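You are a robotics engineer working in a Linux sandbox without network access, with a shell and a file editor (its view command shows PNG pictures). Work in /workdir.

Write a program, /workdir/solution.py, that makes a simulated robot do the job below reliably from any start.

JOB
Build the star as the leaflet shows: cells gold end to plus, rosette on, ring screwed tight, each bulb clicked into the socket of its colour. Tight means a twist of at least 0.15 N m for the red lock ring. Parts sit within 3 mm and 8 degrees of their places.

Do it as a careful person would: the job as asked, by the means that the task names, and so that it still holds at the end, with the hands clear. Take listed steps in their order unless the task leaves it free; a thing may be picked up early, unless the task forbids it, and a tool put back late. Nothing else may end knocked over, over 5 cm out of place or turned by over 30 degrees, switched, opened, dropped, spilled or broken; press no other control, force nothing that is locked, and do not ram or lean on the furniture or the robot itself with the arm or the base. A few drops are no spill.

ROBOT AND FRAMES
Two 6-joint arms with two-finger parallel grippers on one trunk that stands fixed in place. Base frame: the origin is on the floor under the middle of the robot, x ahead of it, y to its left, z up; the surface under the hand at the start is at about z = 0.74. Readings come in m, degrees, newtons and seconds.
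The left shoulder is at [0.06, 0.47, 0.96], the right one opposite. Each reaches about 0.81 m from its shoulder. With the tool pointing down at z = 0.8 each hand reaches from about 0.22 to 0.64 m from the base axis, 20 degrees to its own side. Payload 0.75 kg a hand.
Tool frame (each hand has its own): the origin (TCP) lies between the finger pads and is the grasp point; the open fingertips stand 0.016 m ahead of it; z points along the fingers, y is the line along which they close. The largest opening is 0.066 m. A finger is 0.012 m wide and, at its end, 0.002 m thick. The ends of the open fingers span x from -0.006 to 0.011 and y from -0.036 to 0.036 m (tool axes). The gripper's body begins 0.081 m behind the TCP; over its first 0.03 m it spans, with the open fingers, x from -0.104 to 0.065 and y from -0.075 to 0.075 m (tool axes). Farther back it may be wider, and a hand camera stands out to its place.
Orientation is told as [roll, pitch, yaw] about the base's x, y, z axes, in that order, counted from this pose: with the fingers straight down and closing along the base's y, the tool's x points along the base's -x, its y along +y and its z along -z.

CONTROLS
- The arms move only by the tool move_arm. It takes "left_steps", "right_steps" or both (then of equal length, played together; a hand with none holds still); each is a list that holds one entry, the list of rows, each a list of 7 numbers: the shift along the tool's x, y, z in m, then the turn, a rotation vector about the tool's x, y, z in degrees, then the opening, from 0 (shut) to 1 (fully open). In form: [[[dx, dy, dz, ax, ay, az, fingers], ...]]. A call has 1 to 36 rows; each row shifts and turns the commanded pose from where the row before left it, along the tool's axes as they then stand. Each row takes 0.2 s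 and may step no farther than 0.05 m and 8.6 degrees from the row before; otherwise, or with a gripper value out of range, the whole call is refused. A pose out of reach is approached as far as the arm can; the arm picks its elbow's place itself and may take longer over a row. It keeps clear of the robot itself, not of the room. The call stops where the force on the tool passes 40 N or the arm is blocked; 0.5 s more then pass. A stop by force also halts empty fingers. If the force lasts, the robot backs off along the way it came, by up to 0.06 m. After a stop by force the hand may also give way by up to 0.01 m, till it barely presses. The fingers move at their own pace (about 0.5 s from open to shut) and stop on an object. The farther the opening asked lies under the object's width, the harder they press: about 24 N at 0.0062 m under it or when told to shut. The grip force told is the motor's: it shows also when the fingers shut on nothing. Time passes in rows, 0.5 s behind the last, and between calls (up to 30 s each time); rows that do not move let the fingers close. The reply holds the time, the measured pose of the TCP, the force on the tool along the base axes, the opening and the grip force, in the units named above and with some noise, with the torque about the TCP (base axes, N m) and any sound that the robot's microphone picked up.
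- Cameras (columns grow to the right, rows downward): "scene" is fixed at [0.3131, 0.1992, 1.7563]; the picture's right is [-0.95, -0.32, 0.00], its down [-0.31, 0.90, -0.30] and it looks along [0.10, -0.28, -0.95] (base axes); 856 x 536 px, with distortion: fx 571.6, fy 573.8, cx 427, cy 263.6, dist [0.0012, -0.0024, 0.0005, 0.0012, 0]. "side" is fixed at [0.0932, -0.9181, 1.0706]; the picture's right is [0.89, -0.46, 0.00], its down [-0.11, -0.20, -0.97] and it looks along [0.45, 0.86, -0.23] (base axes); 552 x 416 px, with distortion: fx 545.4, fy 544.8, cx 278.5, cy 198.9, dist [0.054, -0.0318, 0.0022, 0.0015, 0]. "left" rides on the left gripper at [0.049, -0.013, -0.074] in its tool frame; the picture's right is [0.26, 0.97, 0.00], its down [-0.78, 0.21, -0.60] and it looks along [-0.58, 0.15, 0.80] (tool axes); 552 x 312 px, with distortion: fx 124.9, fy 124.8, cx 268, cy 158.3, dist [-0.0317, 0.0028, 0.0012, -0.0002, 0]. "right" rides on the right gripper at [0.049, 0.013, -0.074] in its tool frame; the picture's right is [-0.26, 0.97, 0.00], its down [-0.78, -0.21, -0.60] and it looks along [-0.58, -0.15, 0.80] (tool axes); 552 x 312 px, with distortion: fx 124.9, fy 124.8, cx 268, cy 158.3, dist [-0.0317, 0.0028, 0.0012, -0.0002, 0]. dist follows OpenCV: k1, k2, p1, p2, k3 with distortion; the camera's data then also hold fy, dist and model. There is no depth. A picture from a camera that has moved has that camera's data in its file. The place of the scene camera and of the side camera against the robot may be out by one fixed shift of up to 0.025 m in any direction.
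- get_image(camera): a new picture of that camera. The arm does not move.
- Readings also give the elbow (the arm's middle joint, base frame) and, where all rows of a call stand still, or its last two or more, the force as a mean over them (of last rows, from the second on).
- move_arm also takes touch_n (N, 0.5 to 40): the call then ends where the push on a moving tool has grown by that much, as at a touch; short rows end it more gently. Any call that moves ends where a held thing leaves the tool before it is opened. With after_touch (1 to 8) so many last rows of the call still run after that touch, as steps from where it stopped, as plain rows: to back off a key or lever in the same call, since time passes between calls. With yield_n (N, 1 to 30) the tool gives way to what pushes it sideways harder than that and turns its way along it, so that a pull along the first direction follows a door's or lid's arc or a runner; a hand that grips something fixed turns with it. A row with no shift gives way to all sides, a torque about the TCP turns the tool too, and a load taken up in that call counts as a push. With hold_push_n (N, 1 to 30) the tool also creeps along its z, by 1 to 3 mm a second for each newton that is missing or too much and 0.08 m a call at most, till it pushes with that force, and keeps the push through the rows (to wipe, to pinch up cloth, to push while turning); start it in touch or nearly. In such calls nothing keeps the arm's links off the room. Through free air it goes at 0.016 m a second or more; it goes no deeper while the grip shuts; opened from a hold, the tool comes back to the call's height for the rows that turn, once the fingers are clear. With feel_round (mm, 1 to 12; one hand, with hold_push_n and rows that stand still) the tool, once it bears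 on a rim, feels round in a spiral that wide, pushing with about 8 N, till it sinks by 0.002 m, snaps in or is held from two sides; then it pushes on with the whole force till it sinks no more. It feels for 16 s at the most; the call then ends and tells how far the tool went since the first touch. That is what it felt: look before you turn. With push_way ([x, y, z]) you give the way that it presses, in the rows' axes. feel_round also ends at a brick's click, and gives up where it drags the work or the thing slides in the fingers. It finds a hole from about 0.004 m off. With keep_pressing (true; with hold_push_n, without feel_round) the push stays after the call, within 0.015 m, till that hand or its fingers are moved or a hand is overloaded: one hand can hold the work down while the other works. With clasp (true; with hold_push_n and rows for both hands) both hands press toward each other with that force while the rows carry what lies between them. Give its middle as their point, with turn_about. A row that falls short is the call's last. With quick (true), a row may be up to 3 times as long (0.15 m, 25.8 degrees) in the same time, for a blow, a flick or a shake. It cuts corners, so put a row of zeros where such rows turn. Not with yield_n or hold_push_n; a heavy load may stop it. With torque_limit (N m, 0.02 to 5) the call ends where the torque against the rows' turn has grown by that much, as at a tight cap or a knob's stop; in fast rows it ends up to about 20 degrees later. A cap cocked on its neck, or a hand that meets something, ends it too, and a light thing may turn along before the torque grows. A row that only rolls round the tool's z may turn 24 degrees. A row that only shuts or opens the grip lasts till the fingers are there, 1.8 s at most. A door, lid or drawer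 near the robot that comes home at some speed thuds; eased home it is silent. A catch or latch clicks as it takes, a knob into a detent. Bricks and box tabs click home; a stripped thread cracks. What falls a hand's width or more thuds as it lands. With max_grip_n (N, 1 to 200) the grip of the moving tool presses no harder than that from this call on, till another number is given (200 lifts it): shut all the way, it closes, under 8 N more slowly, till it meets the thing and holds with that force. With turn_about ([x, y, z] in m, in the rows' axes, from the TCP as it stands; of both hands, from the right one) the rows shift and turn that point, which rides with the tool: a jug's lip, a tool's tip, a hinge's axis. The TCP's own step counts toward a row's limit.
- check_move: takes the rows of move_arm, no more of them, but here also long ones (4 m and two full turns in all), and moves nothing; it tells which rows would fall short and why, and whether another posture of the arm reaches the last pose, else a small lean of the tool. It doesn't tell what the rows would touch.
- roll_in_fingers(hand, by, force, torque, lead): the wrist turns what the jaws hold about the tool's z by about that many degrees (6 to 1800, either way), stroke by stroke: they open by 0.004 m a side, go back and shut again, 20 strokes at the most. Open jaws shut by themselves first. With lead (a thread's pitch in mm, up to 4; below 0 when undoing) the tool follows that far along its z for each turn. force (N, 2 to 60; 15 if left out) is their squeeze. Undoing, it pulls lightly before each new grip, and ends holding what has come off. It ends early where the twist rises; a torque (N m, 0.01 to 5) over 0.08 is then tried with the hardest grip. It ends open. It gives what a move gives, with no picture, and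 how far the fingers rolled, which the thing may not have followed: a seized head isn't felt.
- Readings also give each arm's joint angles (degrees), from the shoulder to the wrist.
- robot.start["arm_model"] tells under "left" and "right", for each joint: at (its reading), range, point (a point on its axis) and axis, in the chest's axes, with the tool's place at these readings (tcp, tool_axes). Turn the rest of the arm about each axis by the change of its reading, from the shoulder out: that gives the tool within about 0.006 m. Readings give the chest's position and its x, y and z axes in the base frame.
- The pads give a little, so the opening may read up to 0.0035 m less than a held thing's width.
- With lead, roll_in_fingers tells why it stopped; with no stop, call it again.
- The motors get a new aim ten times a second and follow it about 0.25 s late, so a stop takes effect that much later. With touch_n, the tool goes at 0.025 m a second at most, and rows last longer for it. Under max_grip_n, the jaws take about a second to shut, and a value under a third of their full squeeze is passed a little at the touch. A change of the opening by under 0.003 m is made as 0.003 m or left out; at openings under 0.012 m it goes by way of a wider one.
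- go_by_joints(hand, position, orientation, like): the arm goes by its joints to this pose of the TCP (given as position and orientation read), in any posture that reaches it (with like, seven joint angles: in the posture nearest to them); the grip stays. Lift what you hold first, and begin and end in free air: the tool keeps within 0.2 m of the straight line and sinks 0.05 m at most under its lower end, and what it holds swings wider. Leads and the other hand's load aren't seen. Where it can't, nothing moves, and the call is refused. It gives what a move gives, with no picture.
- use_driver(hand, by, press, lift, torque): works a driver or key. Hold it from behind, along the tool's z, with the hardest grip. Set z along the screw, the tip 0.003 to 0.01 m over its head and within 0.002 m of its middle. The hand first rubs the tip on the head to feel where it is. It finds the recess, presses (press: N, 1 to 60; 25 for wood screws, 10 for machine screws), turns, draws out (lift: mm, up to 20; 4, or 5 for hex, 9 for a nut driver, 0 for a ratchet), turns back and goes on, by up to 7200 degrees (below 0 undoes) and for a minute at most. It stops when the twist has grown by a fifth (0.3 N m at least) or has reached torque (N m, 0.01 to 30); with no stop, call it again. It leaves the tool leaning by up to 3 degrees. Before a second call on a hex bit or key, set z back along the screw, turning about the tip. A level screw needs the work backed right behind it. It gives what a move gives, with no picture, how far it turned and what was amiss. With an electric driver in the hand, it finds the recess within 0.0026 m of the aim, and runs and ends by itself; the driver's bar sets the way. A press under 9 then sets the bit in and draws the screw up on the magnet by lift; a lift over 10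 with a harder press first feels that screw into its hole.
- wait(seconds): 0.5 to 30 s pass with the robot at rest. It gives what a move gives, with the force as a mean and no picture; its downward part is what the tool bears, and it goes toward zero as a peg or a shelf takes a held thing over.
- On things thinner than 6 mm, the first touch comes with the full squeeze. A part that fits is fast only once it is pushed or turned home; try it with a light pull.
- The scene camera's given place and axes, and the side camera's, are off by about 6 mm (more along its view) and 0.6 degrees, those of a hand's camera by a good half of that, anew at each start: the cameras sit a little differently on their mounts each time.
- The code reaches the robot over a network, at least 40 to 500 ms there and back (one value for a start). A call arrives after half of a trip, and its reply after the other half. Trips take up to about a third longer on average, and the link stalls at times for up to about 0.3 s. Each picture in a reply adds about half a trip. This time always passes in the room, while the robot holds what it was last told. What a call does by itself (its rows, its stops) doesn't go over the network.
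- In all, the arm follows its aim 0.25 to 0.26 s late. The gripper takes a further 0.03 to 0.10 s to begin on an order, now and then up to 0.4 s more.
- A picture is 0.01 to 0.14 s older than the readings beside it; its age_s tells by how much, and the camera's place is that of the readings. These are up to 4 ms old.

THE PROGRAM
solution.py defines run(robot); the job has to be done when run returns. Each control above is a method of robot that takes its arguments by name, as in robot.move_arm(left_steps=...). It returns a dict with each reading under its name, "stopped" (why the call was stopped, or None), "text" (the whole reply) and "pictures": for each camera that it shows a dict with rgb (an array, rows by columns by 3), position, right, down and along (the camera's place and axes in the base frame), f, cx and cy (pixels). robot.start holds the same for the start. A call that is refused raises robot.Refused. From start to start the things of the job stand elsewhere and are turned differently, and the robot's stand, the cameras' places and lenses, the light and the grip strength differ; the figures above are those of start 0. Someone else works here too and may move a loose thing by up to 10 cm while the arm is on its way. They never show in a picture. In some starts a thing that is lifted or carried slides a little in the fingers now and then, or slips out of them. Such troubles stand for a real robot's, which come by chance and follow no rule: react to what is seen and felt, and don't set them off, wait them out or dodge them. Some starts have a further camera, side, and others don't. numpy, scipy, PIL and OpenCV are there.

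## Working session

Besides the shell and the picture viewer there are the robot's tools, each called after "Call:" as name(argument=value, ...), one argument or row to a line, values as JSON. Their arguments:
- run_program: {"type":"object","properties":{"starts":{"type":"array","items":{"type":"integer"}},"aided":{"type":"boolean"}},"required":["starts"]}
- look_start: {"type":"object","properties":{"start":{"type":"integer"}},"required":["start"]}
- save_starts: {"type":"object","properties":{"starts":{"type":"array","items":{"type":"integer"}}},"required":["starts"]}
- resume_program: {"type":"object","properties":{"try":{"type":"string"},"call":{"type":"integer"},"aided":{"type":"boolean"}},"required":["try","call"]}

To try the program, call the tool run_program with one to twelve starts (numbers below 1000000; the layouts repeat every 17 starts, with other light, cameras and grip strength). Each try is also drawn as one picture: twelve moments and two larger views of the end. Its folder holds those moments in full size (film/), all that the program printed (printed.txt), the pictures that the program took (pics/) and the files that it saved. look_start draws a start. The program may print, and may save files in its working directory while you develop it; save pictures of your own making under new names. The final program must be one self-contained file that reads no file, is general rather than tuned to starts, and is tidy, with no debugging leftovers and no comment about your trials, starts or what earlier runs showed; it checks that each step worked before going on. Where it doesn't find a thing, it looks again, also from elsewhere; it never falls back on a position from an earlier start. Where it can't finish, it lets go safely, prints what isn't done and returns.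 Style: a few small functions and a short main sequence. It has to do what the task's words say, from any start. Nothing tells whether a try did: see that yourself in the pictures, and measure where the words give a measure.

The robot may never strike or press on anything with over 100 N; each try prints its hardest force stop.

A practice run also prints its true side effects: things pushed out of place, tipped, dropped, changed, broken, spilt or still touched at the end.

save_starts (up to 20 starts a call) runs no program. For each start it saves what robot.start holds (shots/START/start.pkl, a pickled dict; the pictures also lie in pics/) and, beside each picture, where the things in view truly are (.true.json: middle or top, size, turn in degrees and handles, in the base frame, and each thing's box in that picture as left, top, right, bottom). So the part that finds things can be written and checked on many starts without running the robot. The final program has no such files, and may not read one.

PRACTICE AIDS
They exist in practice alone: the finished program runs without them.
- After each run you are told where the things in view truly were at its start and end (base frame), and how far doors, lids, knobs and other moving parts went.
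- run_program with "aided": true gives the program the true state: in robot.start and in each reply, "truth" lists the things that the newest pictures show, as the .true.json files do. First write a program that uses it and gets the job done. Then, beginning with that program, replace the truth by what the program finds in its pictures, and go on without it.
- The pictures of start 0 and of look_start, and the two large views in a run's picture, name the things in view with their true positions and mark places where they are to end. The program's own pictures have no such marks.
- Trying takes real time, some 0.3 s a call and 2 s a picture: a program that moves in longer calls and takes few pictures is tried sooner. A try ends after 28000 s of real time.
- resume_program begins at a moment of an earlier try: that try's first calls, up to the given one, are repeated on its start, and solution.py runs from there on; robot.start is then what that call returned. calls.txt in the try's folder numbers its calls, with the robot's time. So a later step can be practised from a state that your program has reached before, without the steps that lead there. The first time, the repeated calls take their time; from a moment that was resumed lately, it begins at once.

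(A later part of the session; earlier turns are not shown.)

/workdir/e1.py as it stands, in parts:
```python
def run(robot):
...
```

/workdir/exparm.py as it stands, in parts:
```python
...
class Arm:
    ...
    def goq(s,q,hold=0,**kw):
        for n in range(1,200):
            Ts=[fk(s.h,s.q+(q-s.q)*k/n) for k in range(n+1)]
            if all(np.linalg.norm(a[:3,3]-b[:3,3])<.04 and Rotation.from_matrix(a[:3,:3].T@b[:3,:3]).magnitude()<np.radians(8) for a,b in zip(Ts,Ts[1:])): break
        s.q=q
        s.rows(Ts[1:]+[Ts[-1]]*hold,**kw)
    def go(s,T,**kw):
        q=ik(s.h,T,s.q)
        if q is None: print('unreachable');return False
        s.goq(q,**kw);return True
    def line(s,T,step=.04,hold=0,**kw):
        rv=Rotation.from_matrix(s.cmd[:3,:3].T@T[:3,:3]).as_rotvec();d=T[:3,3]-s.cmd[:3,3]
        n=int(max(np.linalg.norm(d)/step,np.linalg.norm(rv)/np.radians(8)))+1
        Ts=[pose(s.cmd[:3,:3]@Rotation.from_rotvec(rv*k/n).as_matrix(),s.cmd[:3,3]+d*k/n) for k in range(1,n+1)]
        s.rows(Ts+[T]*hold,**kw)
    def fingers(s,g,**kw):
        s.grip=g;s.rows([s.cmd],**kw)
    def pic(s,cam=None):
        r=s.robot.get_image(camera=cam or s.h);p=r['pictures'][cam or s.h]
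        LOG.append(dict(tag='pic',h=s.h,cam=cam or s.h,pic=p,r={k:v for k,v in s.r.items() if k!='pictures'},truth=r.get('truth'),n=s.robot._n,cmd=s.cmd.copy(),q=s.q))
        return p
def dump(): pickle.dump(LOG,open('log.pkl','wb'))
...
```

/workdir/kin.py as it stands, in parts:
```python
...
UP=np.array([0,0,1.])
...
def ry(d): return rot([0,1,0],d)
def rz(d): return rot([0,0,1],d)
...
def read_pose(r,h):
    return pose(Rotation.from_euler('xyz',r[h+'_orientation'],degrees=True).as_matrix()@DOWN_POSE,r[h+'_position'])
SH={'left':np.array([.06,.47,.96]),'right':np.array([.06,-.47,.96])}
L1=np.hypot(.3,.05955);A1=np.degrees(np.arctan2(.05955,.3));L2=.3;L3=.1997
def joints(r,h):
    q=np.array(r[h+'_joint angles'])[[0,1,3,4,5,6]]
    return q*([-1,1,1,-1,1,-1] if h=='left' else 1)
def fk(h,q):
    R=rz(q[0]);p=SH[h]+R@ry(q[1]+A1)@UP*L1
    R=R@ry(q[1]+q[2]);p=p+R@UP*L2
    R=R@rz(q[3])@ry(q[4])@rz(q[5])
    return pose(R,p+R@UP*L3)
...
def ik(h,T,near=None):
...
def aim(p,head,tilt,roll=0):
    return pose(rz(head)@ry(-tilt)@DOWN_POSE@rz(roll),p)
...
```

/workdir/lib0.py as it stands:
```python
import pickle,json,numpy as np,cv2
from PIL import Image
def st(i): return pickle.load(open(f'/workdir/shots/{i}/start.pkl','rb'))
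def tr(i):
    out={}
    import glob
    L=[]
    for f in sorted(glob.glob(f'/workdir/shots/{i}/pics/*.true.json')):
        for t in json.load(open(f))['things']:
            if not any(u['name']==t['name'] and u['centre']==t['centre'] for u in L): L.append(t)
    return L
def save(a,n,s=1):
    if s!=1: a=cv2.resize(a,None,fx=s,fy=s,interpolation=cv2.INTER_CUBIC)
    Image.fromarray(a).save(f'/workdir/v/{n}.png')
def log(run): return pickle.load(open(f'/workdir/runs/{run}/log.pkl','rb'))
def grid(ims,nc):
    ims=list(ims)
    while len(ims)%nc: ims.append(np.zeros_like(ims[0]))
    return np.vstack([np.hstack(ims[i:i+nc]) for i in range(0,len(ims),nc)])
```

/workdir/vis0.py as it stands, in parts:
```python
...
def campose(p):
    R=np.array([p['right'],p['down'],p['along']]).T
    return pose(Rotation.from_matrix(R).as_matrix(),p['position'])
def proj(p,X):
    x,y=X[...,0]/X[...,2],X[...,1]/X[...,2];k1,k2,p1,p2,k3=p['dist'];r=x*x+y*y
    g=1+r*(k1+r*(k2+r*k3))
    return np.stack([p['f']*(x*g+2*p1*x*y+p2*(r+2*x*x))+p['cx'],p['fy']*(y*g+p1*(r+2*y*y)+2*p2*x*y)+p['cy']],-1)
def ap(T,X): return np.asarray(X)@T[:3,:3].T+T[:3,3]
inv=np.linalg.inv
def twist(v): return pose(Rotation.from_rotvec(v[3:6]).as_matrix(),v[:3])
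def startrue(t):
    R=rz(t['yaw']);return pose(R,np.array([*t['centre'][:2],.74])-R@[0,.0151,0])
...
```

```bash
cd /workdir; cat > t.py <<'E'
from cal0 import *
g,D=pickle.load(open('cal0.pkl','rb'))
G=[d for d in D if d['n']>70 and d['m']<.3]
xs=np.arange(-.17,.17,.00025);X=np.stack([*np.meshgrid(xs,-xs),np.full((len(xs),)*2,g['t'])],-1)
st_=[]
for d in sorted(G,key=lambda d:-d['n'])[:25]:
    p=d['e']['pic'];Y=ap(inv(d['C']),X);u=proj(p,Y).astype(np.float32)
    st_.append(cv2.remap(p['rgb'],u[...,0],u[...,1],cv2.INTER_CUBIC))
A=np.array(st_);im=np.percentile(A,70,axis=0).astype(np.uint8)
w=(im.min(2)>170);ys,xx=np.nonzero(cv2.morphologyEx(w.astype(np.uint8),cv2.MORPH_OPEN,np.ones((5,5))))
print(xs[xx.min()],xs[xx.max()],-xs[ys.min()],-xs[ys.max()])
for v in np.arange(-.16,.17,.02):
    k=int(round((v+.17)/.00025));im[k,::4]=(0,0,255);im[::4,k]=(0,0,255)
save(im,'g')
for d in G[:40]:
    e=d['e'];h=e['h'];S=startrue([t for t in e['truth'] if t['name']=='star frame'][0])
    T0=read_pose(e['r'],h);M=inv(T0)@campose(e['pic']);T=S@d['C']@inv(M)
    print(d['run'][-2:],h[0],d['n'],np.round(e['q']),np.round((T-T0)[:3,3]*1e3,1),np.round(Rotation.from_matrix(T0[:3,:3].T@T[:3,:3]).as_rotvec(degrees=True),1),np.round(ik(h,T,e['q'])-ik(h,T0,e['q']),1))
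E
python3 t.py
```

```text
-0.1495 0.14925000000000024 0.15675 -0.12775000000000028
t0 r 81 [ 47.  40.  73. -34.  41.  59.] [11.5 -1.8 -2. ] [ 2.7  2.5 -0.8] [-0.7  3.4 -7.   3.3  6.3 -5.1]
t0 r 78 [ 26.  31.  83.  43.  37. -65.] [-1.3  9.7 -4.3] [ 0.6  4.  -0.7] [ 2.   1.6 -3.8 -8.7  2.1  8.5]
t0 r 122 [ 46.  36.  71. -16.  55.  43.] [ 5.1 -4.8 -4.2] [ 2.4  0.1 -0.2] [-0.   1.4 -1.6 -2.   1.9  0.8]
t0 l 216 [-36.  29.  86. -30.  30.  44.] [ 7.5 13.6  4.4] [ 1.2 -1.2 -1.8] [ 2.5 -0.7  0.8 -5.4  1.1  4.8]
t0 l 222 [-29.  60.  41. -41.  59.  71.] [ 9.  13.3 10.3] [ 1.  -3.7  0.1] [ 2.5 -0.3  0.4 -5.1  1.4  4.5]
t0 l 189 [-31.  46.  52. -16.  68.  49.] [ 4.8 10.   6.8] [ 3.  -2.7  0.4] [ 2.5 -0.  -0.5 -4.7  1.9  4.2]
t0 l 189 [-65.  33.  75.  41.  51. -71.] [ 3.5 17.5 -6.5] [-0.8  3.7 -0.7] [ 1.9 -1.2  1.8 -4.2  0.5  3.1]
t0 l 219 [-47.  48.  48.   5.  59. -11.] [ 2.5 12.9 -0.1] [ 2.9  1.2 -0.4] [ 2.2 -1.6  2.8 -4.7 -0.6  4. ]
t0 l 196 [-34.  52.  43. -20.  65.  47.] [ 5.9 11.3  6.9] [ 2.8 -2.7  0.2] [ 2.5 -0.2  0.1 -5.   1.5  4.4]
t0 l 168 [-50.  56.  39.   6.  70. -23.] [ 1.1 11.2  0.2] [3.2 2.2 0.3] [ 2.1 -1.8  3.2 -4.5 -0.6  3.8]
t0 l 197 [-38.  32.  80. -15.  38.  28.] [ 5.5 12.9  3. ] [ 2.1 -0.9 -1.5] [ 2.5 -0.7  1.1 -5.4  0.7  4.9]
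t0 l 212 [-46.  40.  67.   3.  38.  -5.] [ 5.2 14.7 -0.5] [ 1.8  0.9 -1.5] [ 2.2 -1.   1.6 -4.9  0.2  4.2]
t0 l 184 [-54.  26.  87.  22.  37. -37.] [ 3.9 15.  -1.6] [ 0.6  2.7 -1.7] [ 2.1 -0.8  0.7 -4.8  1.4  3.9]
t0 l 212 [-24.  46.  60. -38.  59.  75.] [ 8.3 11.9 10. ] [ 0.7 -3.9 -0.1] [ 2.6 -0.1 -0.  -4.9  1.5  4.3]
t0 l 212 [-43.  51.  40.  -3.  72.   8.] [ 1.8 11.3  2.3] [ 4.  -0.3  0.5] [ 2.4 -1.7  2.9 -4.9 -0.5  4.5]
t0 l 138 [-39.  42.  63. -11.  52.  25.] [ 4.6 11.6  3. ] [ 3.  -1.3 -0.8] [ 2.5 -0.8  1.4 -5.3  0.3  4.9]
t0 l 205 [-50.  24.  99.  33.  15. -41.] [ 8.6 19.5 -2.2] [-1.   1.6 -2.3] [ 2.3 -0.8  1.1 -4.6  0.7  3.8]
t0 l 196 [-49.  48.  37.   1.  92. -17.] [0.1 9.5 2. ] [4.1 1.8 2. ] [ 2.3 -1.7  2.8 -4.6 -0.3  4.2]
t3 r 176 [ 66.  21.  95. -16.  57.  67.] [ 0.7  4.3 -1.8] [ 0.1 -1.9 -3.1] [ 0.9  0.5  0.  -2.3 -0.9 -0.9]
t3 r 138 [ 24.  12. 115.  48.  39. -86.] [-3.   0.4 -3.9] [ 0.1  1.4 -3.1] [ 0.8  0.1  0.2 -2.2 -0.6 -0.8]
t3 r 200 [ 42.  37.  63.  -1.  80. -40.] [ 1.9  4.9 -1.9] [ 1.6  1.3 -2.2] [ 1.   1.1 -1.6 -2.1  0.4 -0.9]
t3 r 159 [49. 27. 90.  0. 63. 12.] [ 1.8  2.2 -3.8] [ 1.8 -0.9 -2.9] [ 0.8  0.5 -0.1 -2.2 -1.  -1. ]
t3 r 178 [ 69.  19. 109. -46.  41.  89.] [-2.7  6.3 -0.3] [-1.  -1.3 -3.6] [ 0.8  0.3  0.1 -2.3 -0.8 -1. ]
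t3 r 261 [ 43.  21.  85.   7.  51. -18.] [-0.6  4.  -1.4] [ 1.4  0.1 -3.1] [ 1.   0.3 -0.2 -2.2 -0.6 -0.8]
t3 r 227 [49. 28. 74. -4. 65. 15.] [ 0.9  3.8 -1.2] [ 1.4 -1.1 -2.7] [ 0.9  0.3 -0.1 -2.  -0.8 -0.9]
t3 r 172 [48. 25. 99. -4. 31.  8.] [-1.4  4.6 -1.6] [ 0.7 -0.6 -3.7] [ 0.9  0.4 -0.1 -2.1 -0.7 -1. ]
t3 r 171 [48. 19. 96. -1. 58.  7.] [ 1.6  2.9 -2.3] [ 1.5 -0.6 -3.1] [ 0.8  0.5 -0.2 -2.  -0.7 -1.2]
t3 r 179 [54. 21. 84. -6. 67. 36.] [-0.4  3.6 -2.1] [ 1.3 -2.  -2.7] [ 1.2  0.1  0.6 -2.7 -1.4 -0.3]
t3 r 233 [ 40.  13. 104.  17.  35. -32.] [-1.9  3.4 -1.4] [ 0.9  0.4 -3.4] [ 1.1  0.2 -0.1 -2.5 -0.5 -0.5]
t3 r 221 [48. 24. 90. -5. 38. 10.] [-1.5  4.7 -0.5] [ 0.8 -0.8 -3.5] [ 0.9  0.2  0.1 -2.2 -0.8 -0.9]
t3 r 190 [ 59.  22. 103. -55.  32.  83.] [-4.5  7.  -0.2] [-1.2 -1.2 -3.6] [ 0.9  0.1  0.4 -2.8 -1.  -0.3]
t3 r 129 [ 66.  14. 104. -23.  50.  64.] [-0.2  5.2 -1.1] [ 0.  -1.7 -3.3] [ 0.9  0.5 -0.  -2.4 -0.8 -0.7]
t3 r 227 [ 46.  15. 101.   0.  36.  -0.] [-1.4  3.7 -1. ] [ 0.8 -0.6 -3.5] [ 0.9  0.1  0.2 -2.1 -0.9 -1. ]
t3 l 151 [-70.  33.  78.  12.  62. -61.] [ 0.9 10.7  3.5] [-0.9  1.9  2.2] [ 0.9 -1.   0.7 -1.4  1.8  3.8]
t3 l 95 [ -79.   29.   99.   56.   45. -101.] [ 4.5 11.5  3.1] [-2.4  0.7  1.7] [ 0.6 -0.8  0.4 -1.7  2.1  3.5]
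t3 l 206 [-48.  16. 101. -14.  26.  21.] [-0.1 10.8  0.5] [1.1 1.4 1.8] [ 1.4 -0.9  0.6 -2.5  2.3  5.1]
t3 l 137 [-38.  30.  91. -27.  43.  61.] [0.4 8.9 3.5] [2.  0.2 2. ] [ 1.5 -0.3 -0.3 -1.2  3.   4. ]
t3 l 191 [-35.  32.  80. -38.  52.  75.] [1.  9.8 4.5] [ 1.8 -0.6  2.3] [ 1.6 -0.3 -0.2 -1.3  2.9  4.2]
t3 l 187 [-42.  39.  61. -27.  59.  56.] [ 2.2 11.5  4. ] [ 2.1 -0.2  2.3] [ 1.7 -0.3 -0.1 -1.8  2.8  4.4]
t3 l 122 [-30.  25. 101. -45.  42.  85.] [1.4 8.3 4.8] [ 2.  -0.7  1.9] [ 1.8 -0.1 -0.6 -0.6  3.5  3.5]
```

View /workdir/v/g.png

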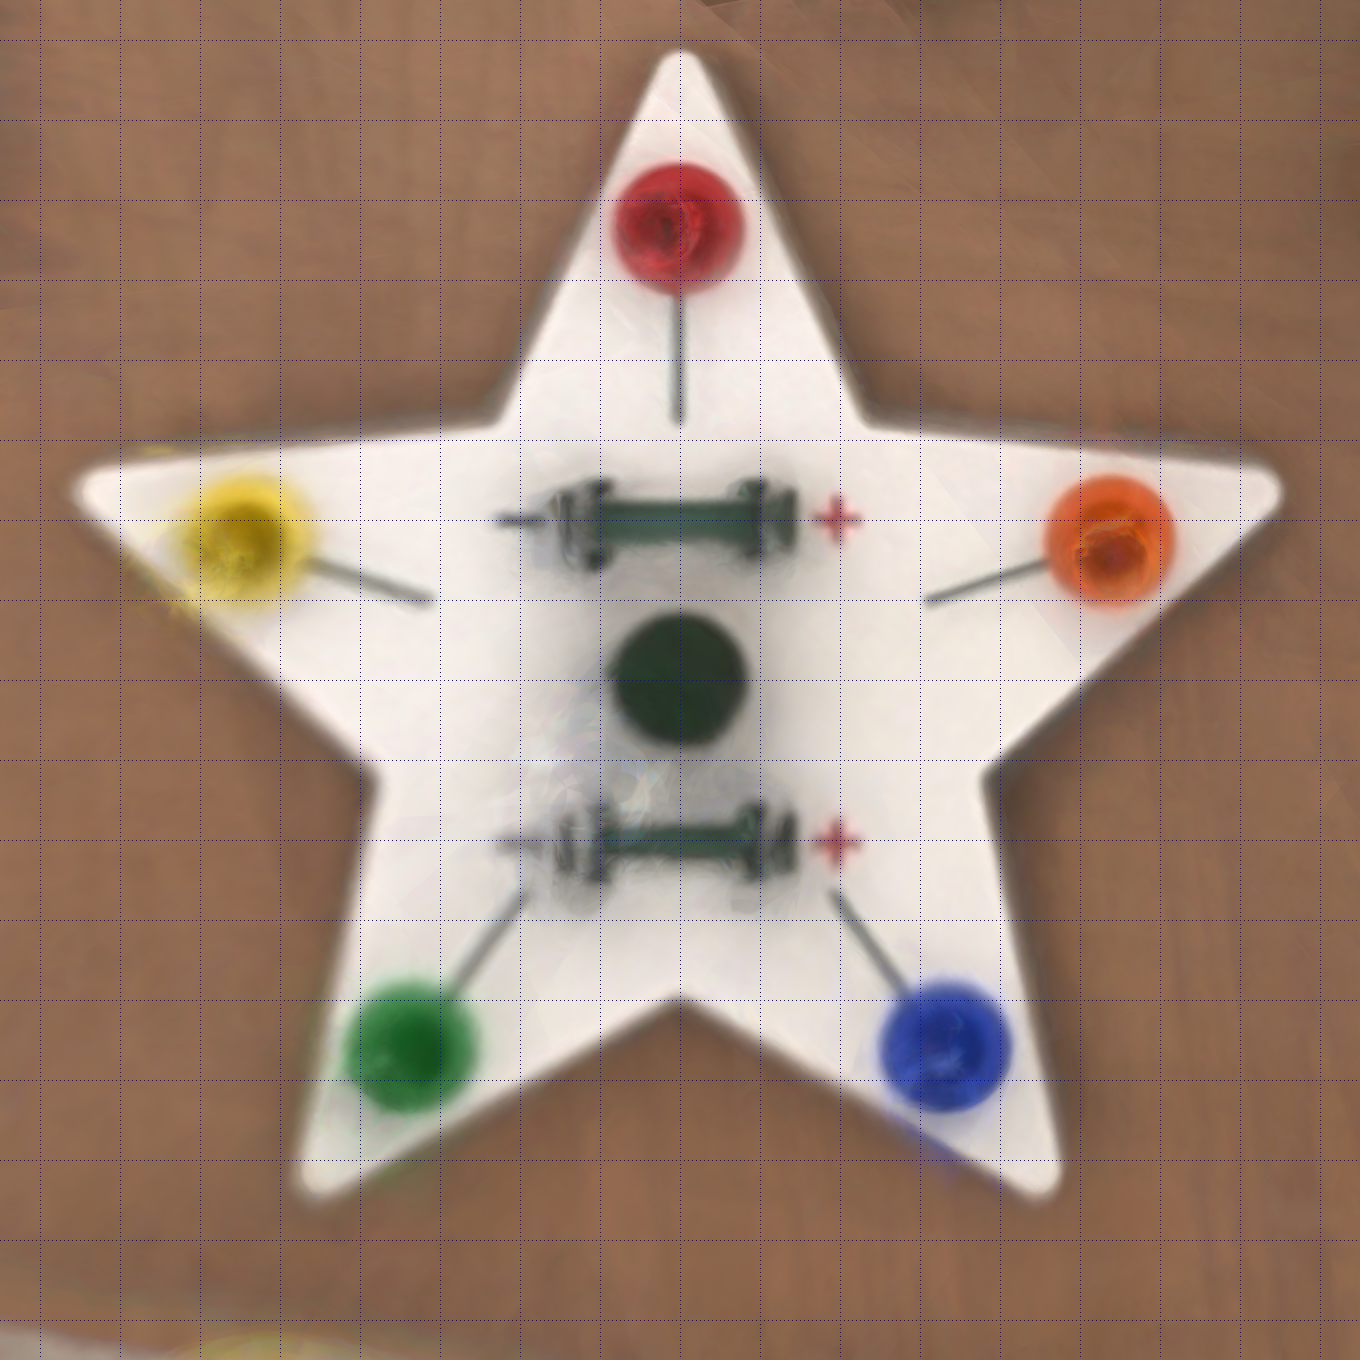

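```bash
cd /workdir; cat > t.py <<'E'
from cal0 import *
g,D=pickle.load(open('cal0.pkl','rb'))
G=[d for d in D if d['n']>120 and d['m']<.25]
def grav(h,q):
    # torque per unit weights
    out=[]
    def com(q):
        T=fk(h,q);R=rz(q[0]);el=SH[h]+R@ry(q[1]+A1)@UP*L1;wr=T[:3,3]-T[:3,2]*L3
        return 9.81*(.8*(el[2]*.7)+.75*(el[2]*.45+wr[2]*.55)+.9*(ap(T,[-.008,0,-.115])[2]))
    return np.array([-(com(q+e*.01)-com(q))/np.radians(.01) for e in np.eye(6)])
for run in('003_start0','003_start3','003_start5'):
  for h in('left','right'):
    S_=[d for d in G if d['run']==run and d['e']['h']==h]
    if len(S_)<7: continue
    e=S_[0]['e'];S=startrue([t for t in e['truth'] if t['name']=='star frame'][0])
    qs=[ik(h,read_pose(d['e']['r'],h),d['e']['q']) for d in S_];tg=[grav(h,q) for q in qs]
    M=inv(read_pose(e['r'],h))@campose(e['pic'])
    for mode in(0,1,2):
        def res(v):
            out=[]
            for d,q,t in zip(S_,qs,tg):
                C=fk(h,q+v[:6]+(mode>0)*v[16:22]*t+(mode>1)*v[22:28]*np.tanh((d['e']['q']-q)/.1))@M@twist(v[6:12])
                E=inv(C)@S@twist([v[12],v[13],v[14],0,0,v[15]])@d['C']
                out.append(np.r_[E[:3,3]/.0005,Rotation.from_matrix(E[:3,:3]).as_rotvec(degrees=True)/.2])
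            return np.array(out)
        sig=np.r_[[3]*6,[.003]*3,[.006]*3,.0005,.0005,.002,.008,[.5]*6,[.3]*6]
        s=least_squares(lambda v:np.r_[res(v*sig).ravel(),v],np.zeros(28),loss='soft_l1');v=s.x*sig
        r=res(v);print(run[-2:],h,len(S_),mode,'rms mm',np.sqrt((r[:,:3]**2).mean(0))*.5,'deg',np.sqrt((r[:,3:]**2).mean(0))*.2,'off',v[:6],'mount',v[6:9]*1e3,np.degrees(v[9:12]),'z',round(v[14]*1e3,1),*( [v[16:22]] if mode else []),*( [v[22:28]] if mode>1 else []))
print(M, np.mean(tg,0))
E
python3 t.py
```

```text
t0 left 14 0 rms mm [0.49 0.82 0.31] deg [0.18 0.12 0.04] off [ 2.02  0.05 -0.1  -4.67  1.04  3.67] mount [ 2.1  -0.08 -3.54] [-0.16  0.    0.02] z -0.1
t0 left 14 1 rms mm [0.45 0.77 0.26] deg [0.21 0.11 0.06] off [ 2.05 -0.8   0.54 -4.7   1.11  3.68] mount [ 1.91 -0.61 -3.47] [-0.18  0.02  0.03] z 0.3 [ 0.    0.08 -0.15  0.15  0.07 -0.  ]
t0 left 14 2 rms mm [0.41 0.74 0.31] deg [0.2  0.1  0.07] off [ 2.03 -0.71  0.55 -4.66  1.1   3.72] mount [ 2.15 -0.77 -3.38] [-0.16  0.    0.01] z 0.2 [-0.    0.07 -0.15  0.09 -0.    0.  ] [ 0.01  0.01 -0.03 -0.03 -0.07  0.05]
t3 left 13 0 rms mm [0.49 0.69 0.32] deg [0.15 0.08 0.11] off [ 1.    0.11 -0.27 -1.18  1.97  3.41] mount [ 1.51  2.29 -5.69] [ 0.07 -0.24 -0.14] z 0.8
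t3 left 13 1 rms mm [0.49 0.67 0.34] deg [0.14 0.07 0.1 ] off [ 1.01  0.28 -0.05 -1.19  1.97  3.39] mount [ 1.46  2.26 -5.48] [ 0.01 -0.24 -0.14] z 0.3 [-0.   -0.01 -0.06  0.23  0.05 -0.  ]
t3 left 13 2 rms mm [0.5  0.62 0.33] deg [0.15 0.07 0.09] off [ 1.02  0.35 -0.06 -1.24  1.98  3.4 ] mount [ 1.37  2.21 -5.32] [-0.   -0.25 -0.14] z 0.3 [-0.   -0.02 -0.05  0.11  0.06 -0.  ] [ 0.02  0.01 -0.01  0.1  -0.02  0.03]
t3 right 15 0 rms mm [0.48 1.03 0.59] deg [0.17 0.07 0.05] off [ 0.86  0.25  0.17 -2.18 -0.8  -1.11] mount [ 0.32  1.05 -0.47] [-0.14  0.07  0.03] z 1.1
t3 right 15 1 rms mm [0.43 1.03 0.55] deg [0.17 0.08 0.05] off [ 0.85  0.1   1.12 -2.18 -0.76 -1.1 ] mount [ 0.34  0.99 -0.59] [-0.1   0.06  0.02] z 1.7 [-0.    0.02 -0.28 -0.16  0.22  0.  ]
t3 right 15 2 rms mm [0.35 1.   0.52] deg [0.17 0.09 0.06] off [ 0.85 -0.04  1.32 -2.18 -0.85 -1.14] mount [ 0.2   1.29 -0.92] [-0.11  0.08  0.04] z 1.4 [ 0.    0.05 -0.33 -0.18  0.21  0.  ] [-0.05 -0.04 -0.05 -0.02 -0.02 -0.03]
t5 left 13 0 rms mm [0.67 0.9  0.58] deg [0.16 0.11 0.09] off [-1.47  0.57 -0.58  4.5   0.76 -0.26] mount [-1.92  3.03 -0.65] [ 0.12 -0.02  0.01] z 0.6
t5 left 13 1 rms mm [0.67 0.94 0.54] deg [0.15 0.11 0.09] off [-1.41  1.55  0.1   4.48  0.72 -0.24] mount [-1.92  3.27 -0.18] [ 0.1  -0.    0.02] z -0.8 [-0.   -0.08 -0.25  0.05  0.21 -0.  ]
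t5 left 13 2 rms mm [0.61 0.88 0.48] deg [0.17 0.12 0.1 ] off [-1.41  1.52 -0.23  4.45  0.75 -0.22] mount [-1.96  3.19 -0.32] [ 0.12 -0.02  0.01] z -0.5 [ 0.   -0.08 -0.15  0.06  0.07 -0.  ] [-0.   -0.02 -0.02  0.04 -0.09  0.01]
t5 right 9 0 rms mm [0.28 0.48 0.24] deg [0.12 0.07 0.05] off [ 1.92  0.58 -0.25 -5.15 -0.99  4.76] mount [-1.79 -0.2  -1.28] [-0.1  -0.54 -0.17] z -0.5
t5 right 9 1 rms mm [0.29 0.38 0.21] deg [0.12 0.07 0.05] off [ 1.91 -0.2   0.35 -5.1  -1.01  4.7 ] mount [-1.72 -0.42 -1.29] [-0.07 -0.58 -0.18] z -0.0 [-0.    0.07 -0.14 -0.07  0.04  0.  ]
t5 right 9 2 rms mm [0.29 0.36 0.22] deg [0.12 0.07 0.05] off [ 1.91 -0.42  0.32 -5.14 -1.02  4.72] mount [-1.66 -0.26 -1.38] [-0.07 -0.56 -0.17] z -0.1 [-0.    0.1  -0.13 -0.08  0.01  0.  ] [-0.01 -0.01  0.   -0.02 -0.03  0.01]
[[-0.26 -0.77 -0.58  0.05]
 [ 0.97 -0.21 -0.15  0.01]
 [-0.   -0.6   0.8  -0.07]
 [ 0.    0.    0.    1.  ]] [-0.    9.95  4.24  0.07  0.4  -0.  ]
```

```bash
cd /workdir; cat > t.py <<'E'
from vis0 import *
def jac(h,q):
    T=fk(h,q);J=[]
    for e in np.eye(6):
        U=fk(h,q+e*.01);J.append(np.r_[U[:3,3]-T[:3,3],Rotation.from_matrix(U[:3,:3]@T[:3,:3].T).as_rotvec()]/np.radians(.01))
    return np.array(J).T
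def grav(h,q):
    def com(q):
        T=fk(h,q);R=rz(q[0]);el=SH[h]+R@ry(q[1]+A1)@UP*L1;wr=T[:3,3]-T[:3,2]*L3
        return 9.81*(.8*(el[2]*.7)+.75*(el[2]*.45+wr[2]*.55)+.9*(ap(T,[-.008,0,-.115])[2]))
    return np.array([-(com(q+e*.01)-com(q))/np.radians(.01) for e in np.eye(6)])
for run in('003_start0','003_start3','003_start5'):
  for h in('left','right'):
    E=[];Tq=[];Gv=[];Dq=[];prev=None
    for e in log(run):
        if e['tag']=='move' and e['h']==h:
            r=e['r'];q=ik(h,read_pose(r,h),e['q'])
            if h+'_mean force' in r:
                E.append(q-e['q']);Tq.append(jac(h,q).T@np.r_[r[h+'_force'],r[h+'_ft_torque']]);Gv.append(grav(h,q));Dq.append(q-prev)
            prev=q
    E,Tq,Gv,Dq=map(np.array,(E,Tq,Gv,Dq))
    s=''
    for j in range(6):
        A=np.c_[E[:,j],Gv[:,j]*(j in(1,2,4))];c=np.linalg.lstsq(A,Tq[:,j],rcond=None)[0]
        m=np.abs(Dq[:,j])>2
        p,n=E[m&(Dq[:,j]>0),j],E[m&(Dq[:,j]<0),j]
        s+=f' |K {c[0]:.2f} g {c[1]:.2f} r {np.std(A@c-Tq[:,j]):.2f} +{p.mean():.2f}({p.std():.2f}) -{n.mean():.2f}({n.std():.2f})'
    print(run[-1],h[0],s)
E
python3 t.py
```

```text
0 l  |K 4.58 g 0.00 r 1.25 +-0.16(0.11) -0.03(0.04) |K -0.61 g 0.18 r 0.98 +-0.35(0.88) -2.04(0.35) |K 0.94 g 0.18 r 4.47 +-0.55(0.40) --0.05(1.70) |K -0.04 g 0.00 r 0.21 +-0.31(0.14) --0.33(0.28) |K -1.41 g 1.90 r 3.67 +0.04(0.91) -0.47(0.16) |K 0.00 g 0.00 r 0.03 +0.03(0.33) -0.19(0.19)
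0 r  |K 1.71 g 0.00 r 0.91 +-0.16(0.07) -0.20(0.13) |K 0.24 g 0.04 r 1.48 +-0.49(0.13) -1.82(0.25) |K 5.68 g -0.02 r 2.11 +-0.50(0.18) -0.52(0.26) |K -0.12 g 0.00 r 0.20 +-0.35(0.16) --0.11(0.27) |K -2.16 g 1.99 r 2.32 +-0.31(0.13) -0.47(0.21) |K -0.08 g 0.00 r 0.04 +-0.20(0.29) -0.23(0.23)
3 l  |K -0.91 g 0.00 r 0.73 +-0.01(0.08) -0.17(0.08) |K -0.21 g 0.10 r 1.18 +-0.61(0.24) -1.59(0.22) |K 5.74 g 0.15 r 3.06 +-0.34(0.26) -0.24(0.35) |K 0.09 g 0.00 r 0.27 +-0.11(0.30) --0.50(0.32) |K -4.47 g 1.78 r 2.68 +-0.06(0.17) -0.18(0.16) |K 0.06 g 0.00 r 0.03 +0.12(0.29) -0.06(0.25)
3 r  |K -0.16 g 0.00 r 0.53 +-0.06(0.11) -0.24(0.12) |K 0.09 g 0.12 r 1.05 +-0.26(0.13) -1.58(0.27) |K 5.56 g 0.02 r 2.17 +-0.41(0.13) -0.37(0.29) |K 0.02 g 0.00 r 0.22 +-0.99(0.30) --0.82(0.28) |K -1.64 g 2.35 r 1.90 +-0.09(0.21) -0.37(0.29) |K -0.03 g 0.00 r 0.03 +0.24(0.27) -0.69(0.22)
5 l  |K 0.18 g 0.00 r 0.64 +-0.14(0.09) -0.13(0.08) |K -0.16 g 0.19 r 1.43 +-0.36(0.38) -1.48(0.24) |K 1.19 g 0.35 r 3.44 +-0.09(0.55) -0.49(0.74) |K 0.01 g 0.00 r 0.22 +-0.32(0.15) --0.39(0.11) |K 0.53 g 5.09 r 2.71 +-0.17(0.38) -0.08(0.39) |K 0.04 g 0.00 r 0.03 +-0.10(0.23) -0.18(0.22)
5 r  |K 1.52 g 0.00 r 1.70 +-0.24(0.13) -0.10(0.10) |K -0.34 g 0.13 r 1.50 +0.01(0.34) -2.30(0.12) |K 0.94 g 0.19 r 4.53 +-0.75(0.26) --0.27(0.62) |K -0.14 g 0.00 r 0.18 +0.23(0.13) -0.42(0.23) |K -0.45 g 1.46 r 3.85 +-0.01(0.56) -0.74(0.32) |K -0.05 g 0.00 r 0.03 +-0.45(0.28) -0.21(0.19)
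```

```bash
cd /workdir; cat > e2.py <<'E'
def run(robot):
    np.set_printoptions(linewidth=200,suppress=True,precision=2)
    a=Arm(robot,'right');l=Arm(robot,'left');h='right'
    def pr(tag):
        q=ik(h,read_pose(a.r,h),a.q);print(tag,np.round(a.q-q0,2),np.round(q-q0,2),a.r[h+'_force'],a.r[h+'_ft_torque'],np.round((read_pose(a.r,h)-T0)[:3,3]*1e3,1))
    try:
        l.goq(ik('left',aim([.25,.62,1.0],38,0)))
        T0=aim([.36,-.15,.9],60,50);q0=ik(h,T0);print(q0)
        st=np.array([.15,.4,.3,.3,.25,.25])
        a.goq(q0-st*20);a.goq(q0);pr('0')
        k=0
        for d in [1]*3+[0]*2+[-1]*12+[0]*2+[1]*12:
            k+=d;a.goq(q0+k*st);pr(k)
        a.r=robot.wait(seconds=5);pr('w')
        a.fingers(0)
        for tilt in(50,0):
            T0=aim([.36,-.15,.765],47,tilt);q0=ik(h,T0)
            a.go(aim([.36,-.15,.86],47,tilt));a.line(T0,step=.02);pr('t')
            for k in range(14):
                T=a.cmd.copy();T[2,3]-=.004;a.line(T,hold=1);pr(k)
                if a.r['stopped']:break
            a.pic();a.pic('side')
            a.line(aim([.36,-.15,.86],47,tilt));pr('up')
        a.grip=1
        for roll,tilt in((0,-35),(180,35),(90,0)):
            a.go(aim([.36,-.5,.88],-5,tilt,min(roll,170)));a.pic('side')
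    finally: dump()
E
cat kin.py exparm.py e2.py > solution.py
```

```text
(no output)
```

Call:
run_program(
  starts=[3],
)

```text
start 3: the program ran to its end; ended at 81 s after 71 calls; force stops 1, the hardest at 40 N; side effects: none; picture: runs/004_start3/film.png
truly, at the start (base frame, m): star frame middle [0.461, -0.05, 0.771], turned 173.0 degrees; gold rosette middle [0.699, 0.26, 0.746], turned 61.0 degrees; green bulb middle [0.358, -0.336, 0.751], turned 20.0 degrees; white bulb middle [0.655, -0.263, 0.751], turned -73.0 degrees; red bulb middle [0.318, -0.426, 0.751], turned -65.0 degrees; orange bulb middle [0.635, -0.356, 0.751], turned -164.0 degrees; blue bulb middle [0.472, -0.518, 0.751], turned 113.0 degrees; yellow bulb middle [0.419, -0.352, 0.751], turned 169.0 degrees; penlight cell middle [0.363, 0.227, 0.747], turned 113.0 degrees; penlight cell middle [0.457, 0.185, 0.753], turned -122.0 degrees; red lock ring middle [0.504, 0.316, 0.746], turned 176.0 degrees; bulb holder middle [0.51, -0.35, 0.749], turned -90.0 degrees; cell rest middle [0.437, 0.197, 0.744], turned -122.0 degrees
truly, at the end (base frame, m): star frame middle [0.475, -0.037, 0.771], turned 172.0 degrees; gold rosette middle [0.699, 0.26, 0.746], turned 61.0 degrees; green bulb middle [0.358, -0.336, 0.751], turned 20.0 degrees; white bulb middle [0.655, -0.263, 0.751], turned -73.0 degrees; red bulb middle [0.318, -0.426, 0.751], turned -65.0 degrees; orange bulb middle [0.635, -0.356, 0.751], turned -164.0 degrees; blue bulb middle [0.472, -0.518, 0.751], turned 113.0 degrees; yellow bulb middle [0.419, -0.352, 0.751], turned 169.0 degrees; penlight cell middle [0.363, 0.227, 0.747], turned 113.0 degrees; penlight cell middle [0.457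, 0.185, 0.753], turned -122.0 degrees; red lock ring middle [0.504, 0.316, 0.746], turned 176.0 degrees; bulb holder middle [0.51, -0.35, 0.749], turned -90.0 degrees; cell rest middle [0.437, 0.197, 0.744], turned -122.0 degrees
3.16 -0.03] [-0.24  2.37 -0.42  0.81 -3.16 -1.29] [0.3, -0.2, -1.3] [0.11, -0.08, 0.0] [ 3.8 -1.1 -8. ]
up [  0.   -19.45   1.35  -0.3   18.1    0.33] [  0.05 -20.47   1.79   1.97  18.16  -2.45] [5.6, 4.6, -7.6] [0.11, -0.12, 0.05] [  0.5  -2.3 100.2]
t [ 0.  0.  0. -0.  0. -0.] [ -0.23  -4.39  16.33   0.76 -53.24  -1.63] [-6.4, -6.3, 4.7] [-0.19, 0.2, -0.04] [47.9 47.7 25.5]
0 [ 0.    0.52  0.01 -0.   -0.53  0.  ] [ -0.22  -3.49  15.36   0.79 -53.19  -1.67] [-6.9, -6.1, 5.4] [-0.26, 0.2, 0.01] [50.5 50.5 22.4]
1 [ 0.    1.04  0.   -0.   -1.05 -0.  ] [ -0.24  -2.72  14.77   1.23 -53.36  -2.03] [-6.3, -6.4, 5.0] [-0.27, 0.19, 0.02] [52.3 51.9 19.1]
2 [ 0.    1.57 -0.01 -0.   -1.56 -0.  ] [ -0.25  -2.    14.23   1.15 -53.54  -1.97] [-6.4, -6.9, 5.4] [-0.23, 0.24, -0.03] [53.7 53.3 15.9]
3 [ 0.    2.11 -0.03 -0.   -2.07 -0.  ] [ -0.19  -1.1   13.22   3.9  -53.54  -4.42] [-6.1, -7.1, 5.0] [-0.05, 0.03, 0.03] [57.  55.9 13.1]
4 [ 0.    2.64 -0.07 -0.   -2.58  0.  ] [ -0.21  -0.38  12.57   3.29 -53.52  -4.13] [-7.6, -7.0, 5.8] [-0.02, 0.1, -0.02] [58.4 57.5  9.9]
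5 [ 0.    3.19 -0.11 -0.   -3.08  0.  ] [ -0.2    0.38  11.67   3.06 -53.47  -3.82] [-8.1, -9.5, 7.0] [-0.18, 0.05, 0.09] [60.8 60.3  7.6]
6 [ 0.    3.73 -0.16 -0.   -3.57 -0.  ] [ -0.07   0.8   10.94   4.53 -53.47  -4.96] [-9.8, -10.5, 8.9] [0.06, -0.03, 0.03] [62.9 63.3  7.6]
7 [ 0.    4.29 -0.23 -0.   -4.06  0.  ] [ -0.08   1.2   10.3    3.35 -53.53  -4.16] [-13.0, -12.1, 13.6] [-0.03, 0.08, 0.03] [64.8 66.   7.4]
8 [ 0.    4.84 -0.3  -0.   -4.54 -0.  ] [ -0.06   1.64   9.6    3.36 -53.57  -4.15] [-15.2, -13.7, 17.3] [-0.16, 0.18, -0.02] [67.1 68.6  7.2]
9 [ 0.    5.4  -0.38 -0.   -5.02 -0.  ] [ -0.09   2.06   8.87   2.66 -53.55  -3.54] [-15.8, -16.0, 19.1] [-0.02, 0.05, 0.04] [69.5 71.3  7.2]
10 [ 0.    5.97 -0.48 -0.   -5.49 -0.  ] [ -0.07   2.51   8.06   3.56 -53.5   -4.42] [-17.6, -16.8, 22.2] [-0.16, 0.12, -0.01] [72.3 74.   7.2]
11 [ 0.    6.54 -0.58 -0.   -5.96  0.  ] [ -0.1    2.93   7.35   2.19 -53.5   -3.23] [-17.8, -17.4, 24.5] [-0.13, 0.17, -0.01] [74.5 76.7  7.1]
12 [ 0.    7.11 -0.69 -0.   -6.42 -0.  ] [ -0.1    3.52   6.32   2.16 -53.47  -3.19] [-18.3, -17.7, 25.3] [-0.08, 0.03, 0.07] [77.8 80.3  7. ]
13 [ 0.    7.69 -0.82 -0.   -6.87  0.  ] [ -0.09   3.98   5.55   2.43 -53.55  -3.3 ] [-18.7, -20.3, 27.4] [-0.04, -0.07, 0.06] [80.5 83.1  7.1]
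up [  0.   -10.67  -3.11  -0.    13.77   0.  ] [ -0.2  -21.38  29.05   6.49 -48.4   -7.36] [6.0, 7.1, -7.7] [0.19, -0.24, 0.01] [ 7.5  4.6 87.2]
```

```bash
cd /workdir; head -40 runs/004_start3/printed.txt
```

```text
[ 40.     6.2  131.95 -67.74 -16.45  53.72]
0 [0. 0. 0. 0. 0. 0.] [ 0.14 -1.01 -0.08  1.31  0.33 -1.76] [2.5, 0.0, 3.7] [0.21, 0.04, 0.16] [1.9 1.  8.4]
1 [0.15 0.4  0.3  0.3  0.25 0.25] [ 0.27 -0.5   0.08 -0.08  0.65  0.11] [1.1, 0.8, 3.4] [0.18, 0.03, 0.24] [-0.4 -0.2  2.3]
2 [0.3 0.8 0.6 0.6 0.5 0.5] [ 0.4   0.02  0.38  1.34  0.88 -0.67] [2.4, -0.3, 3.8] [0.18, 0.06, 0.22] [-1.5 -1.5 -3. ]
3 [0.45 1.2  0.9  0.9  0.75 0.75] [ 0.52  0.56  0.63  1.96  1.17 -0.79] [2.0, 1.0, 1.9] [0.21, -0.01, 0.19] [-2.9 -3.  -8.7]
3 [0.45 1.2  0.9  0.9  0.75 0.75] [ 0.65  0.56  0.62  1.72  1.43 -0.4 ] [0.9, -0.4, 2.0] [0.18, -0.02, 0.24] [-3.3 -3.  -9.2]
3 [0.45 1.2  0.9  0.9  0.75 0.75] [ 0.62  0.62  0.7   1.93  1.27 -0.67] [1.5, 0.3, 2.0] [0.17, -0.02, 0.25] [-3.7 -3.1 -9.8]
2 [0.3 0.8 0.6 0.6 0.5 0.5] [ 0.56  0.62  0.7   1.91  1.12 -1.28] [0.0, 2.3, 1.7] [-0.23, -0.02, -0.18] [-3.6 -3.  -9.5]
1 [0.15 0.4  0.3  0.3  0.25 0.25] [ 0.41  0.6   0.73  1.23  0.87 -0.99] [-1.8, 0.6, -0.1] [-0.19, -0.07, -0.26] [-3.8 -3.3 -9.5]
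0 [0. 0. 0. 0. 0. 0.] [ 0.33  0.6   0.41  0.54  0.79 -0.7 ] [-0.9, -2.5, -4.1] [0.21, 0.08, 0.11] [-2.5 -2.3 -7.9]
-1 [-0.15 -0.4  -0.3  -0.3  -0.25 -0.25] [ 0.    0.55  0.01 -0.51  0.44 -0.31] [0.9, -1.1, -4.0] [-0.04, 0.0, 0.04] [-0.1 -1.6 -5.2]
-2 [-0.3 -0.8 -0.6 -0.6 -0.5 -0.5] [-0.04  0.35 -0.22 -0.04  0.24 -1.64] [0.7, 1.0, -5.7] [-0.19, -0.02, -0.21] [ 1.4 -0.2 -1.7]
-3 [-0.45 -1.2  -0.9  -0.9  -0.75 -0.75] [-0.42 -0.04 -0.63 -1.15 -0.3  -1.02] [2.3, -0.9, -4.4] [0.06, 0.03, 0.08] [3.9 0.9 3.9]
-4 [-0.6 -1.6 -1.2 -1.2 -1.  -1. ] [-0.42 -0.26 -0.74 -0.4  -0.4  -2.32] [0.3, 1.1, -5.8] [-0.25, -0.03, -0.22] [5.  1.8 6.9]
-5 [-0.75 -2.   -1.5  -1.5  -1.25 -1.25] [-0.6  -0.75 -1.14 -1.34 -0.48 -1.94] [3.2, 2.1, -4.9] [-0.26, -0.04, -0.19] [ 7.3  2.7 12.6]
-6 [-0.9 -2.4 -1.8 -1.8 -1.5 -1.5] [-0.82 -1.16 -1.17 -1.25 -0.86 -2.6 ] [-0.4, 1.2, -5.3] [-0.2, -0.01, -0.29] [ 8.3  2.8 16.6]
-7 [-1.05 -2.8  -2.1  -2.1  -1.75 -1.75] [-0.94 -1.43 -1.51 -0.24 -1.33 -4.27] [2.0, 2.5, -4.8] [-0.27, -0.04, -0.21] [10.6  4.8 22.3]
-8 [-1.2 -3.2 -2.4 -2.4 -2.  -2. ] [-1.13 -1.89 -1.76 -1.26 -1.73 -3.61] [-1.1, 0.8, -6.3] [-0.08, 0.03, -0.15] [11.5  5.7 27.4]
-9 [-1.35 -3.6  -2.7  -2.7  -2.25 -2.25] [-1.37 -2.34 -2.24 -2.94 -1.9  -2.75] [-0.3, 0.7, -5.6] [-0.22, -0.03, -0.24] [13.5  6.4 33. ]
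-9 [-1.35 -3.6  -2.7  -2.7  -2.25 -2.25] [-1.4  -2.39 -2.28 -3.   -1.95 -2.68] [0.9, -0.7, -3.5] [-0.16, -0.06, -0.12] [13.7  6.5 33.7]
-9 [-1.35 -3.6  -2.7  -2.7  -2.25 -2.25] [-1.43 -2.4  -2.3  -2.87 -2.02 -2.79] [0.6, -0.3, -3.0] [-0.2, -0.05, -0.12] [13.9  6.6 34.1]
-8 [-1.2 -3.2 -2.4 -2.4 -2.  -2. ] [-1.13 -2.41 -2.36 -1.87 -1.69 -3.  ] [5.1, 0.6, -4.1] [0.24, 0.05, 0.2] [13.9  7.8 34.8]
-7 [-1.05 -2.8  -2.1  -2.1  -1.75 -1.75] [-1.12 -2.43 -2.36 -2.54 -1.53 -2.03] [4.5, 2.3, -1.0] [0.19, -0.05, 0.26] [13.6  7.4 34.2]
-6 [-0.9 -2.4 -1.8 -1.8 -1.5 -1.5] [-0.9  -2.43 -2.04 -0.79 -1.2  -3.15] [3.7, 1.3, 1.3] [0.1, 0.01, 0.14] [13.   6.9 32.9]
-5 [-0.75 -2.   -1.5  -1.5  -1.25 -1.25] [-0.89 -2.46 -1.79 -1.44 -1.   -1.87] [-0.9, -0.6, 1.6] [0.21, 0.07, 0.21] [11.7  5.5 30.7]
-4 [-0.6 -1.6 -1.2 -1.2 -1.  -1. ] [-0.71 -2.16 -1.68 -1.1  -0.55 -1.54] [0.7, -0.1, 3.9] [0.13, 0.02, 0.24] [11.2  4.9 27.2]
-3 [-0.45 -1.2  -0.9  -0.9  -0.75 -0.75] [-0.73 -1.63 -1.4  -0.92 -0.67 -1.52] [0.8, 0.6, 3.3] [-0.02, -0.01, 0.04] [ 9.7  3.9 21.6]
-2 [-0.3 -0.8 -0.6 -0.6 -0.5 -0.5] [-0.5  -1.42 -0.98  0.29 -0.24 -1.89] [1.8, -0.1, 3.7] [0.2, 0.02, 0.24] [ 8.1  2.6 17.5]
-1 [-0.15 -0.4  -0.3  -0.3  -0.25 -0.25] [-0.29 -0.91 -0.8  -0.69  0.01 -0.75] [1.7, -1.2, 2.1] [0.2, 0.04, 0.13] [ 5.5  2.  11.4]
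0 [0. 0. 0. 0. 0. 0.] [-0.15 -0.46 -0.36  0.86  0.09 -1.58] [2.0, 0.3, 2.6] [0.2, 0.03, 0.25] [3.7 0.8 6.1]
1 [0.15 0.4  0.3  0.3  0.25 0.25] [-0.12 -0.14 -0.09  0.64  0.28 -0.56] [0.9, 0.2, 1.6] [0.24, 0.04, 0.16] [ 2.2 -0.8  1.6]
2 [0.3 0.8 0.6 0.6 0.5 0.5] [0.19 0.27 0.16 0.64 1.08 0.11] [1.1, 0.7, 2.6] [-0.02, 0.0, 0.03] [ 0.3 -2.5 -4.3]
3 [0.45 1.2  0.9  0.9  0.75 0.75] [ 0.32  0.65  0.58  1.81  1.05 -0.6 ] [2.2, -0.6, 3.0] [0.09, -0.01, 0.11] [-1.9 -3.6 -9. ]
w [0.45 1.2  0.9  0.9  0.75 0.75] [ 0.37  0.76  0.7   1.46  1.07 -0.2 ] [-0.4, -1.2, 3.3] [0.05, 0.01, 0.08] [ -3.1  -4.  -10.7]
t [ 0.  0.  0.  0. -0.  0.] [-0.07 -0.65  0.4   0.67  0.45 -1.24] [-4.4, -4.1, 7.2] [-0.2, 0.17, -0.07] [ 0.2 -2.5  2.2]
0 [ 0.    0.86 -0.2   0.   -0.65 -0.01] [-0.17  0.53  0.19  0.53 -0.62 -1.18] [-4.5, -4.6, 7.0] [-0.25, 0.22, -0.01] [ 0.5 -2.9 -3.1]
1 [ 0.    1.71 -0.42  0.01 -1.3  -0.01] [-0.13  1.33 -0.03  0.58 -1.21 -1.2 ] [-3.9, -5.1, 7.5] [-0.25, 0.22, 0.02] [ 0.4 -2.7 -6.8]
2 [ 0.    2.57 -0.64  0.01 -1.93 -0.02] [-0.14  1.87 -0.29  0.55 -1.89 -1.17] [-9.4, -9.4, 15.9] [-0.31, 0.28, 0.07] [ 1.5 -1.6 -8.1]
3 [ 0.    3.42 -0.88  0.02 -2.55 -0.02] [-0.18  2.2  -0.38  0.48 -2.63 -1.13] [-13.0, -12.3, 22.1] [-0.34, 0.28, 0.0] [ 2.4 -0.9 -8.3]
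STOP stopped in row 2 (right hand): the force on the tool passed its limit at 40 N (the readings are from after the stop); the commanded pose is now the measured one
```

```bash
cd /workdir; python3 -c "
from vis0 import *
L=log('004_start3')
M=[e for e in L if e['tag']=='move']
for e in M[2:36:2]+M[36:43]:
    print(e['r']['time'],np.round(joints(e['r'],'right')-e['q'],1))
P=[e['pic']['rgb'] for e in L if e['tag']=='pic' and e['cam']=='side']
save(grid(P[:1]+P[2:],2),'g',1.4)
"
```

```text
10.6 [ 0.1 -1.  -0.1  0.9  0.3 -1.4]
12.2 [ 0.1 -0.8 -0.2  0.7  0.3 -1.2]
13.8 [ 0.2 -0.6 -0.2  0.6  0.6 -1.1]
15.4 [ 0.2 -0.2  0.1  1.   0.6 -1.5]
17.0 [ 0.3  0.6  0.4  0.2  0.8 -0.4]
18.7 [ 0.3  1.1  0.4  0.4  0.8 -0.9]
20.6 [ 0.1  1.3  0.5  0.2  0.6 -0.8]
22.3 [ 0.2  1.2  0.6  0.4  0.7 -1. ]
23.9 [ 0.1  1.3  0.7  0.9  0.3 -1.5]
25.7 [-0.   1.2  0.4 -0.5  0.3 -0.3]
27.6 [ 0.   0.8  0.1  0.2  0.2 -0.8]
29.2 [ 0.   0.  -0.2  0.7  0.2 -1.5]
31.0 [-0.1 -0.6 -0.5 -0.4  0.4 -0.2]
32.6 [-0.2 -0.6 -0.3  0.6  0.2 -1.3]
34.2 [-0.1 -0.5 -0.3  0.8  0.1 -1.6]
36.0 [-0.1 -0.5 -0.3  0.2  0.5 -0.6]
43.6 [ 0.1 -0.5 -0.1  1.   0.5 -1.5]
46.5 [-0.2 -0.7  0.4  0.5  0.5 -1.2]
47.5 [-0.2 -0.3  0.4  0.5  0.1 -1.2]
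48.5 [-0.2 -0.5  0.4  0.5  0.2 -1.2]
49.5 [-0.2 -0.7  0.3  0.5  0.1 -1.2]
50.5 [-0.2 -1.3  0.5  0.4  0.  -1.2]
51.6 [-0.3 -1.9  0.7  0.8  0.1 -1.3]
53.1 [ 0.  -1.1  0.4  2.2  0.1 -2.7]
```

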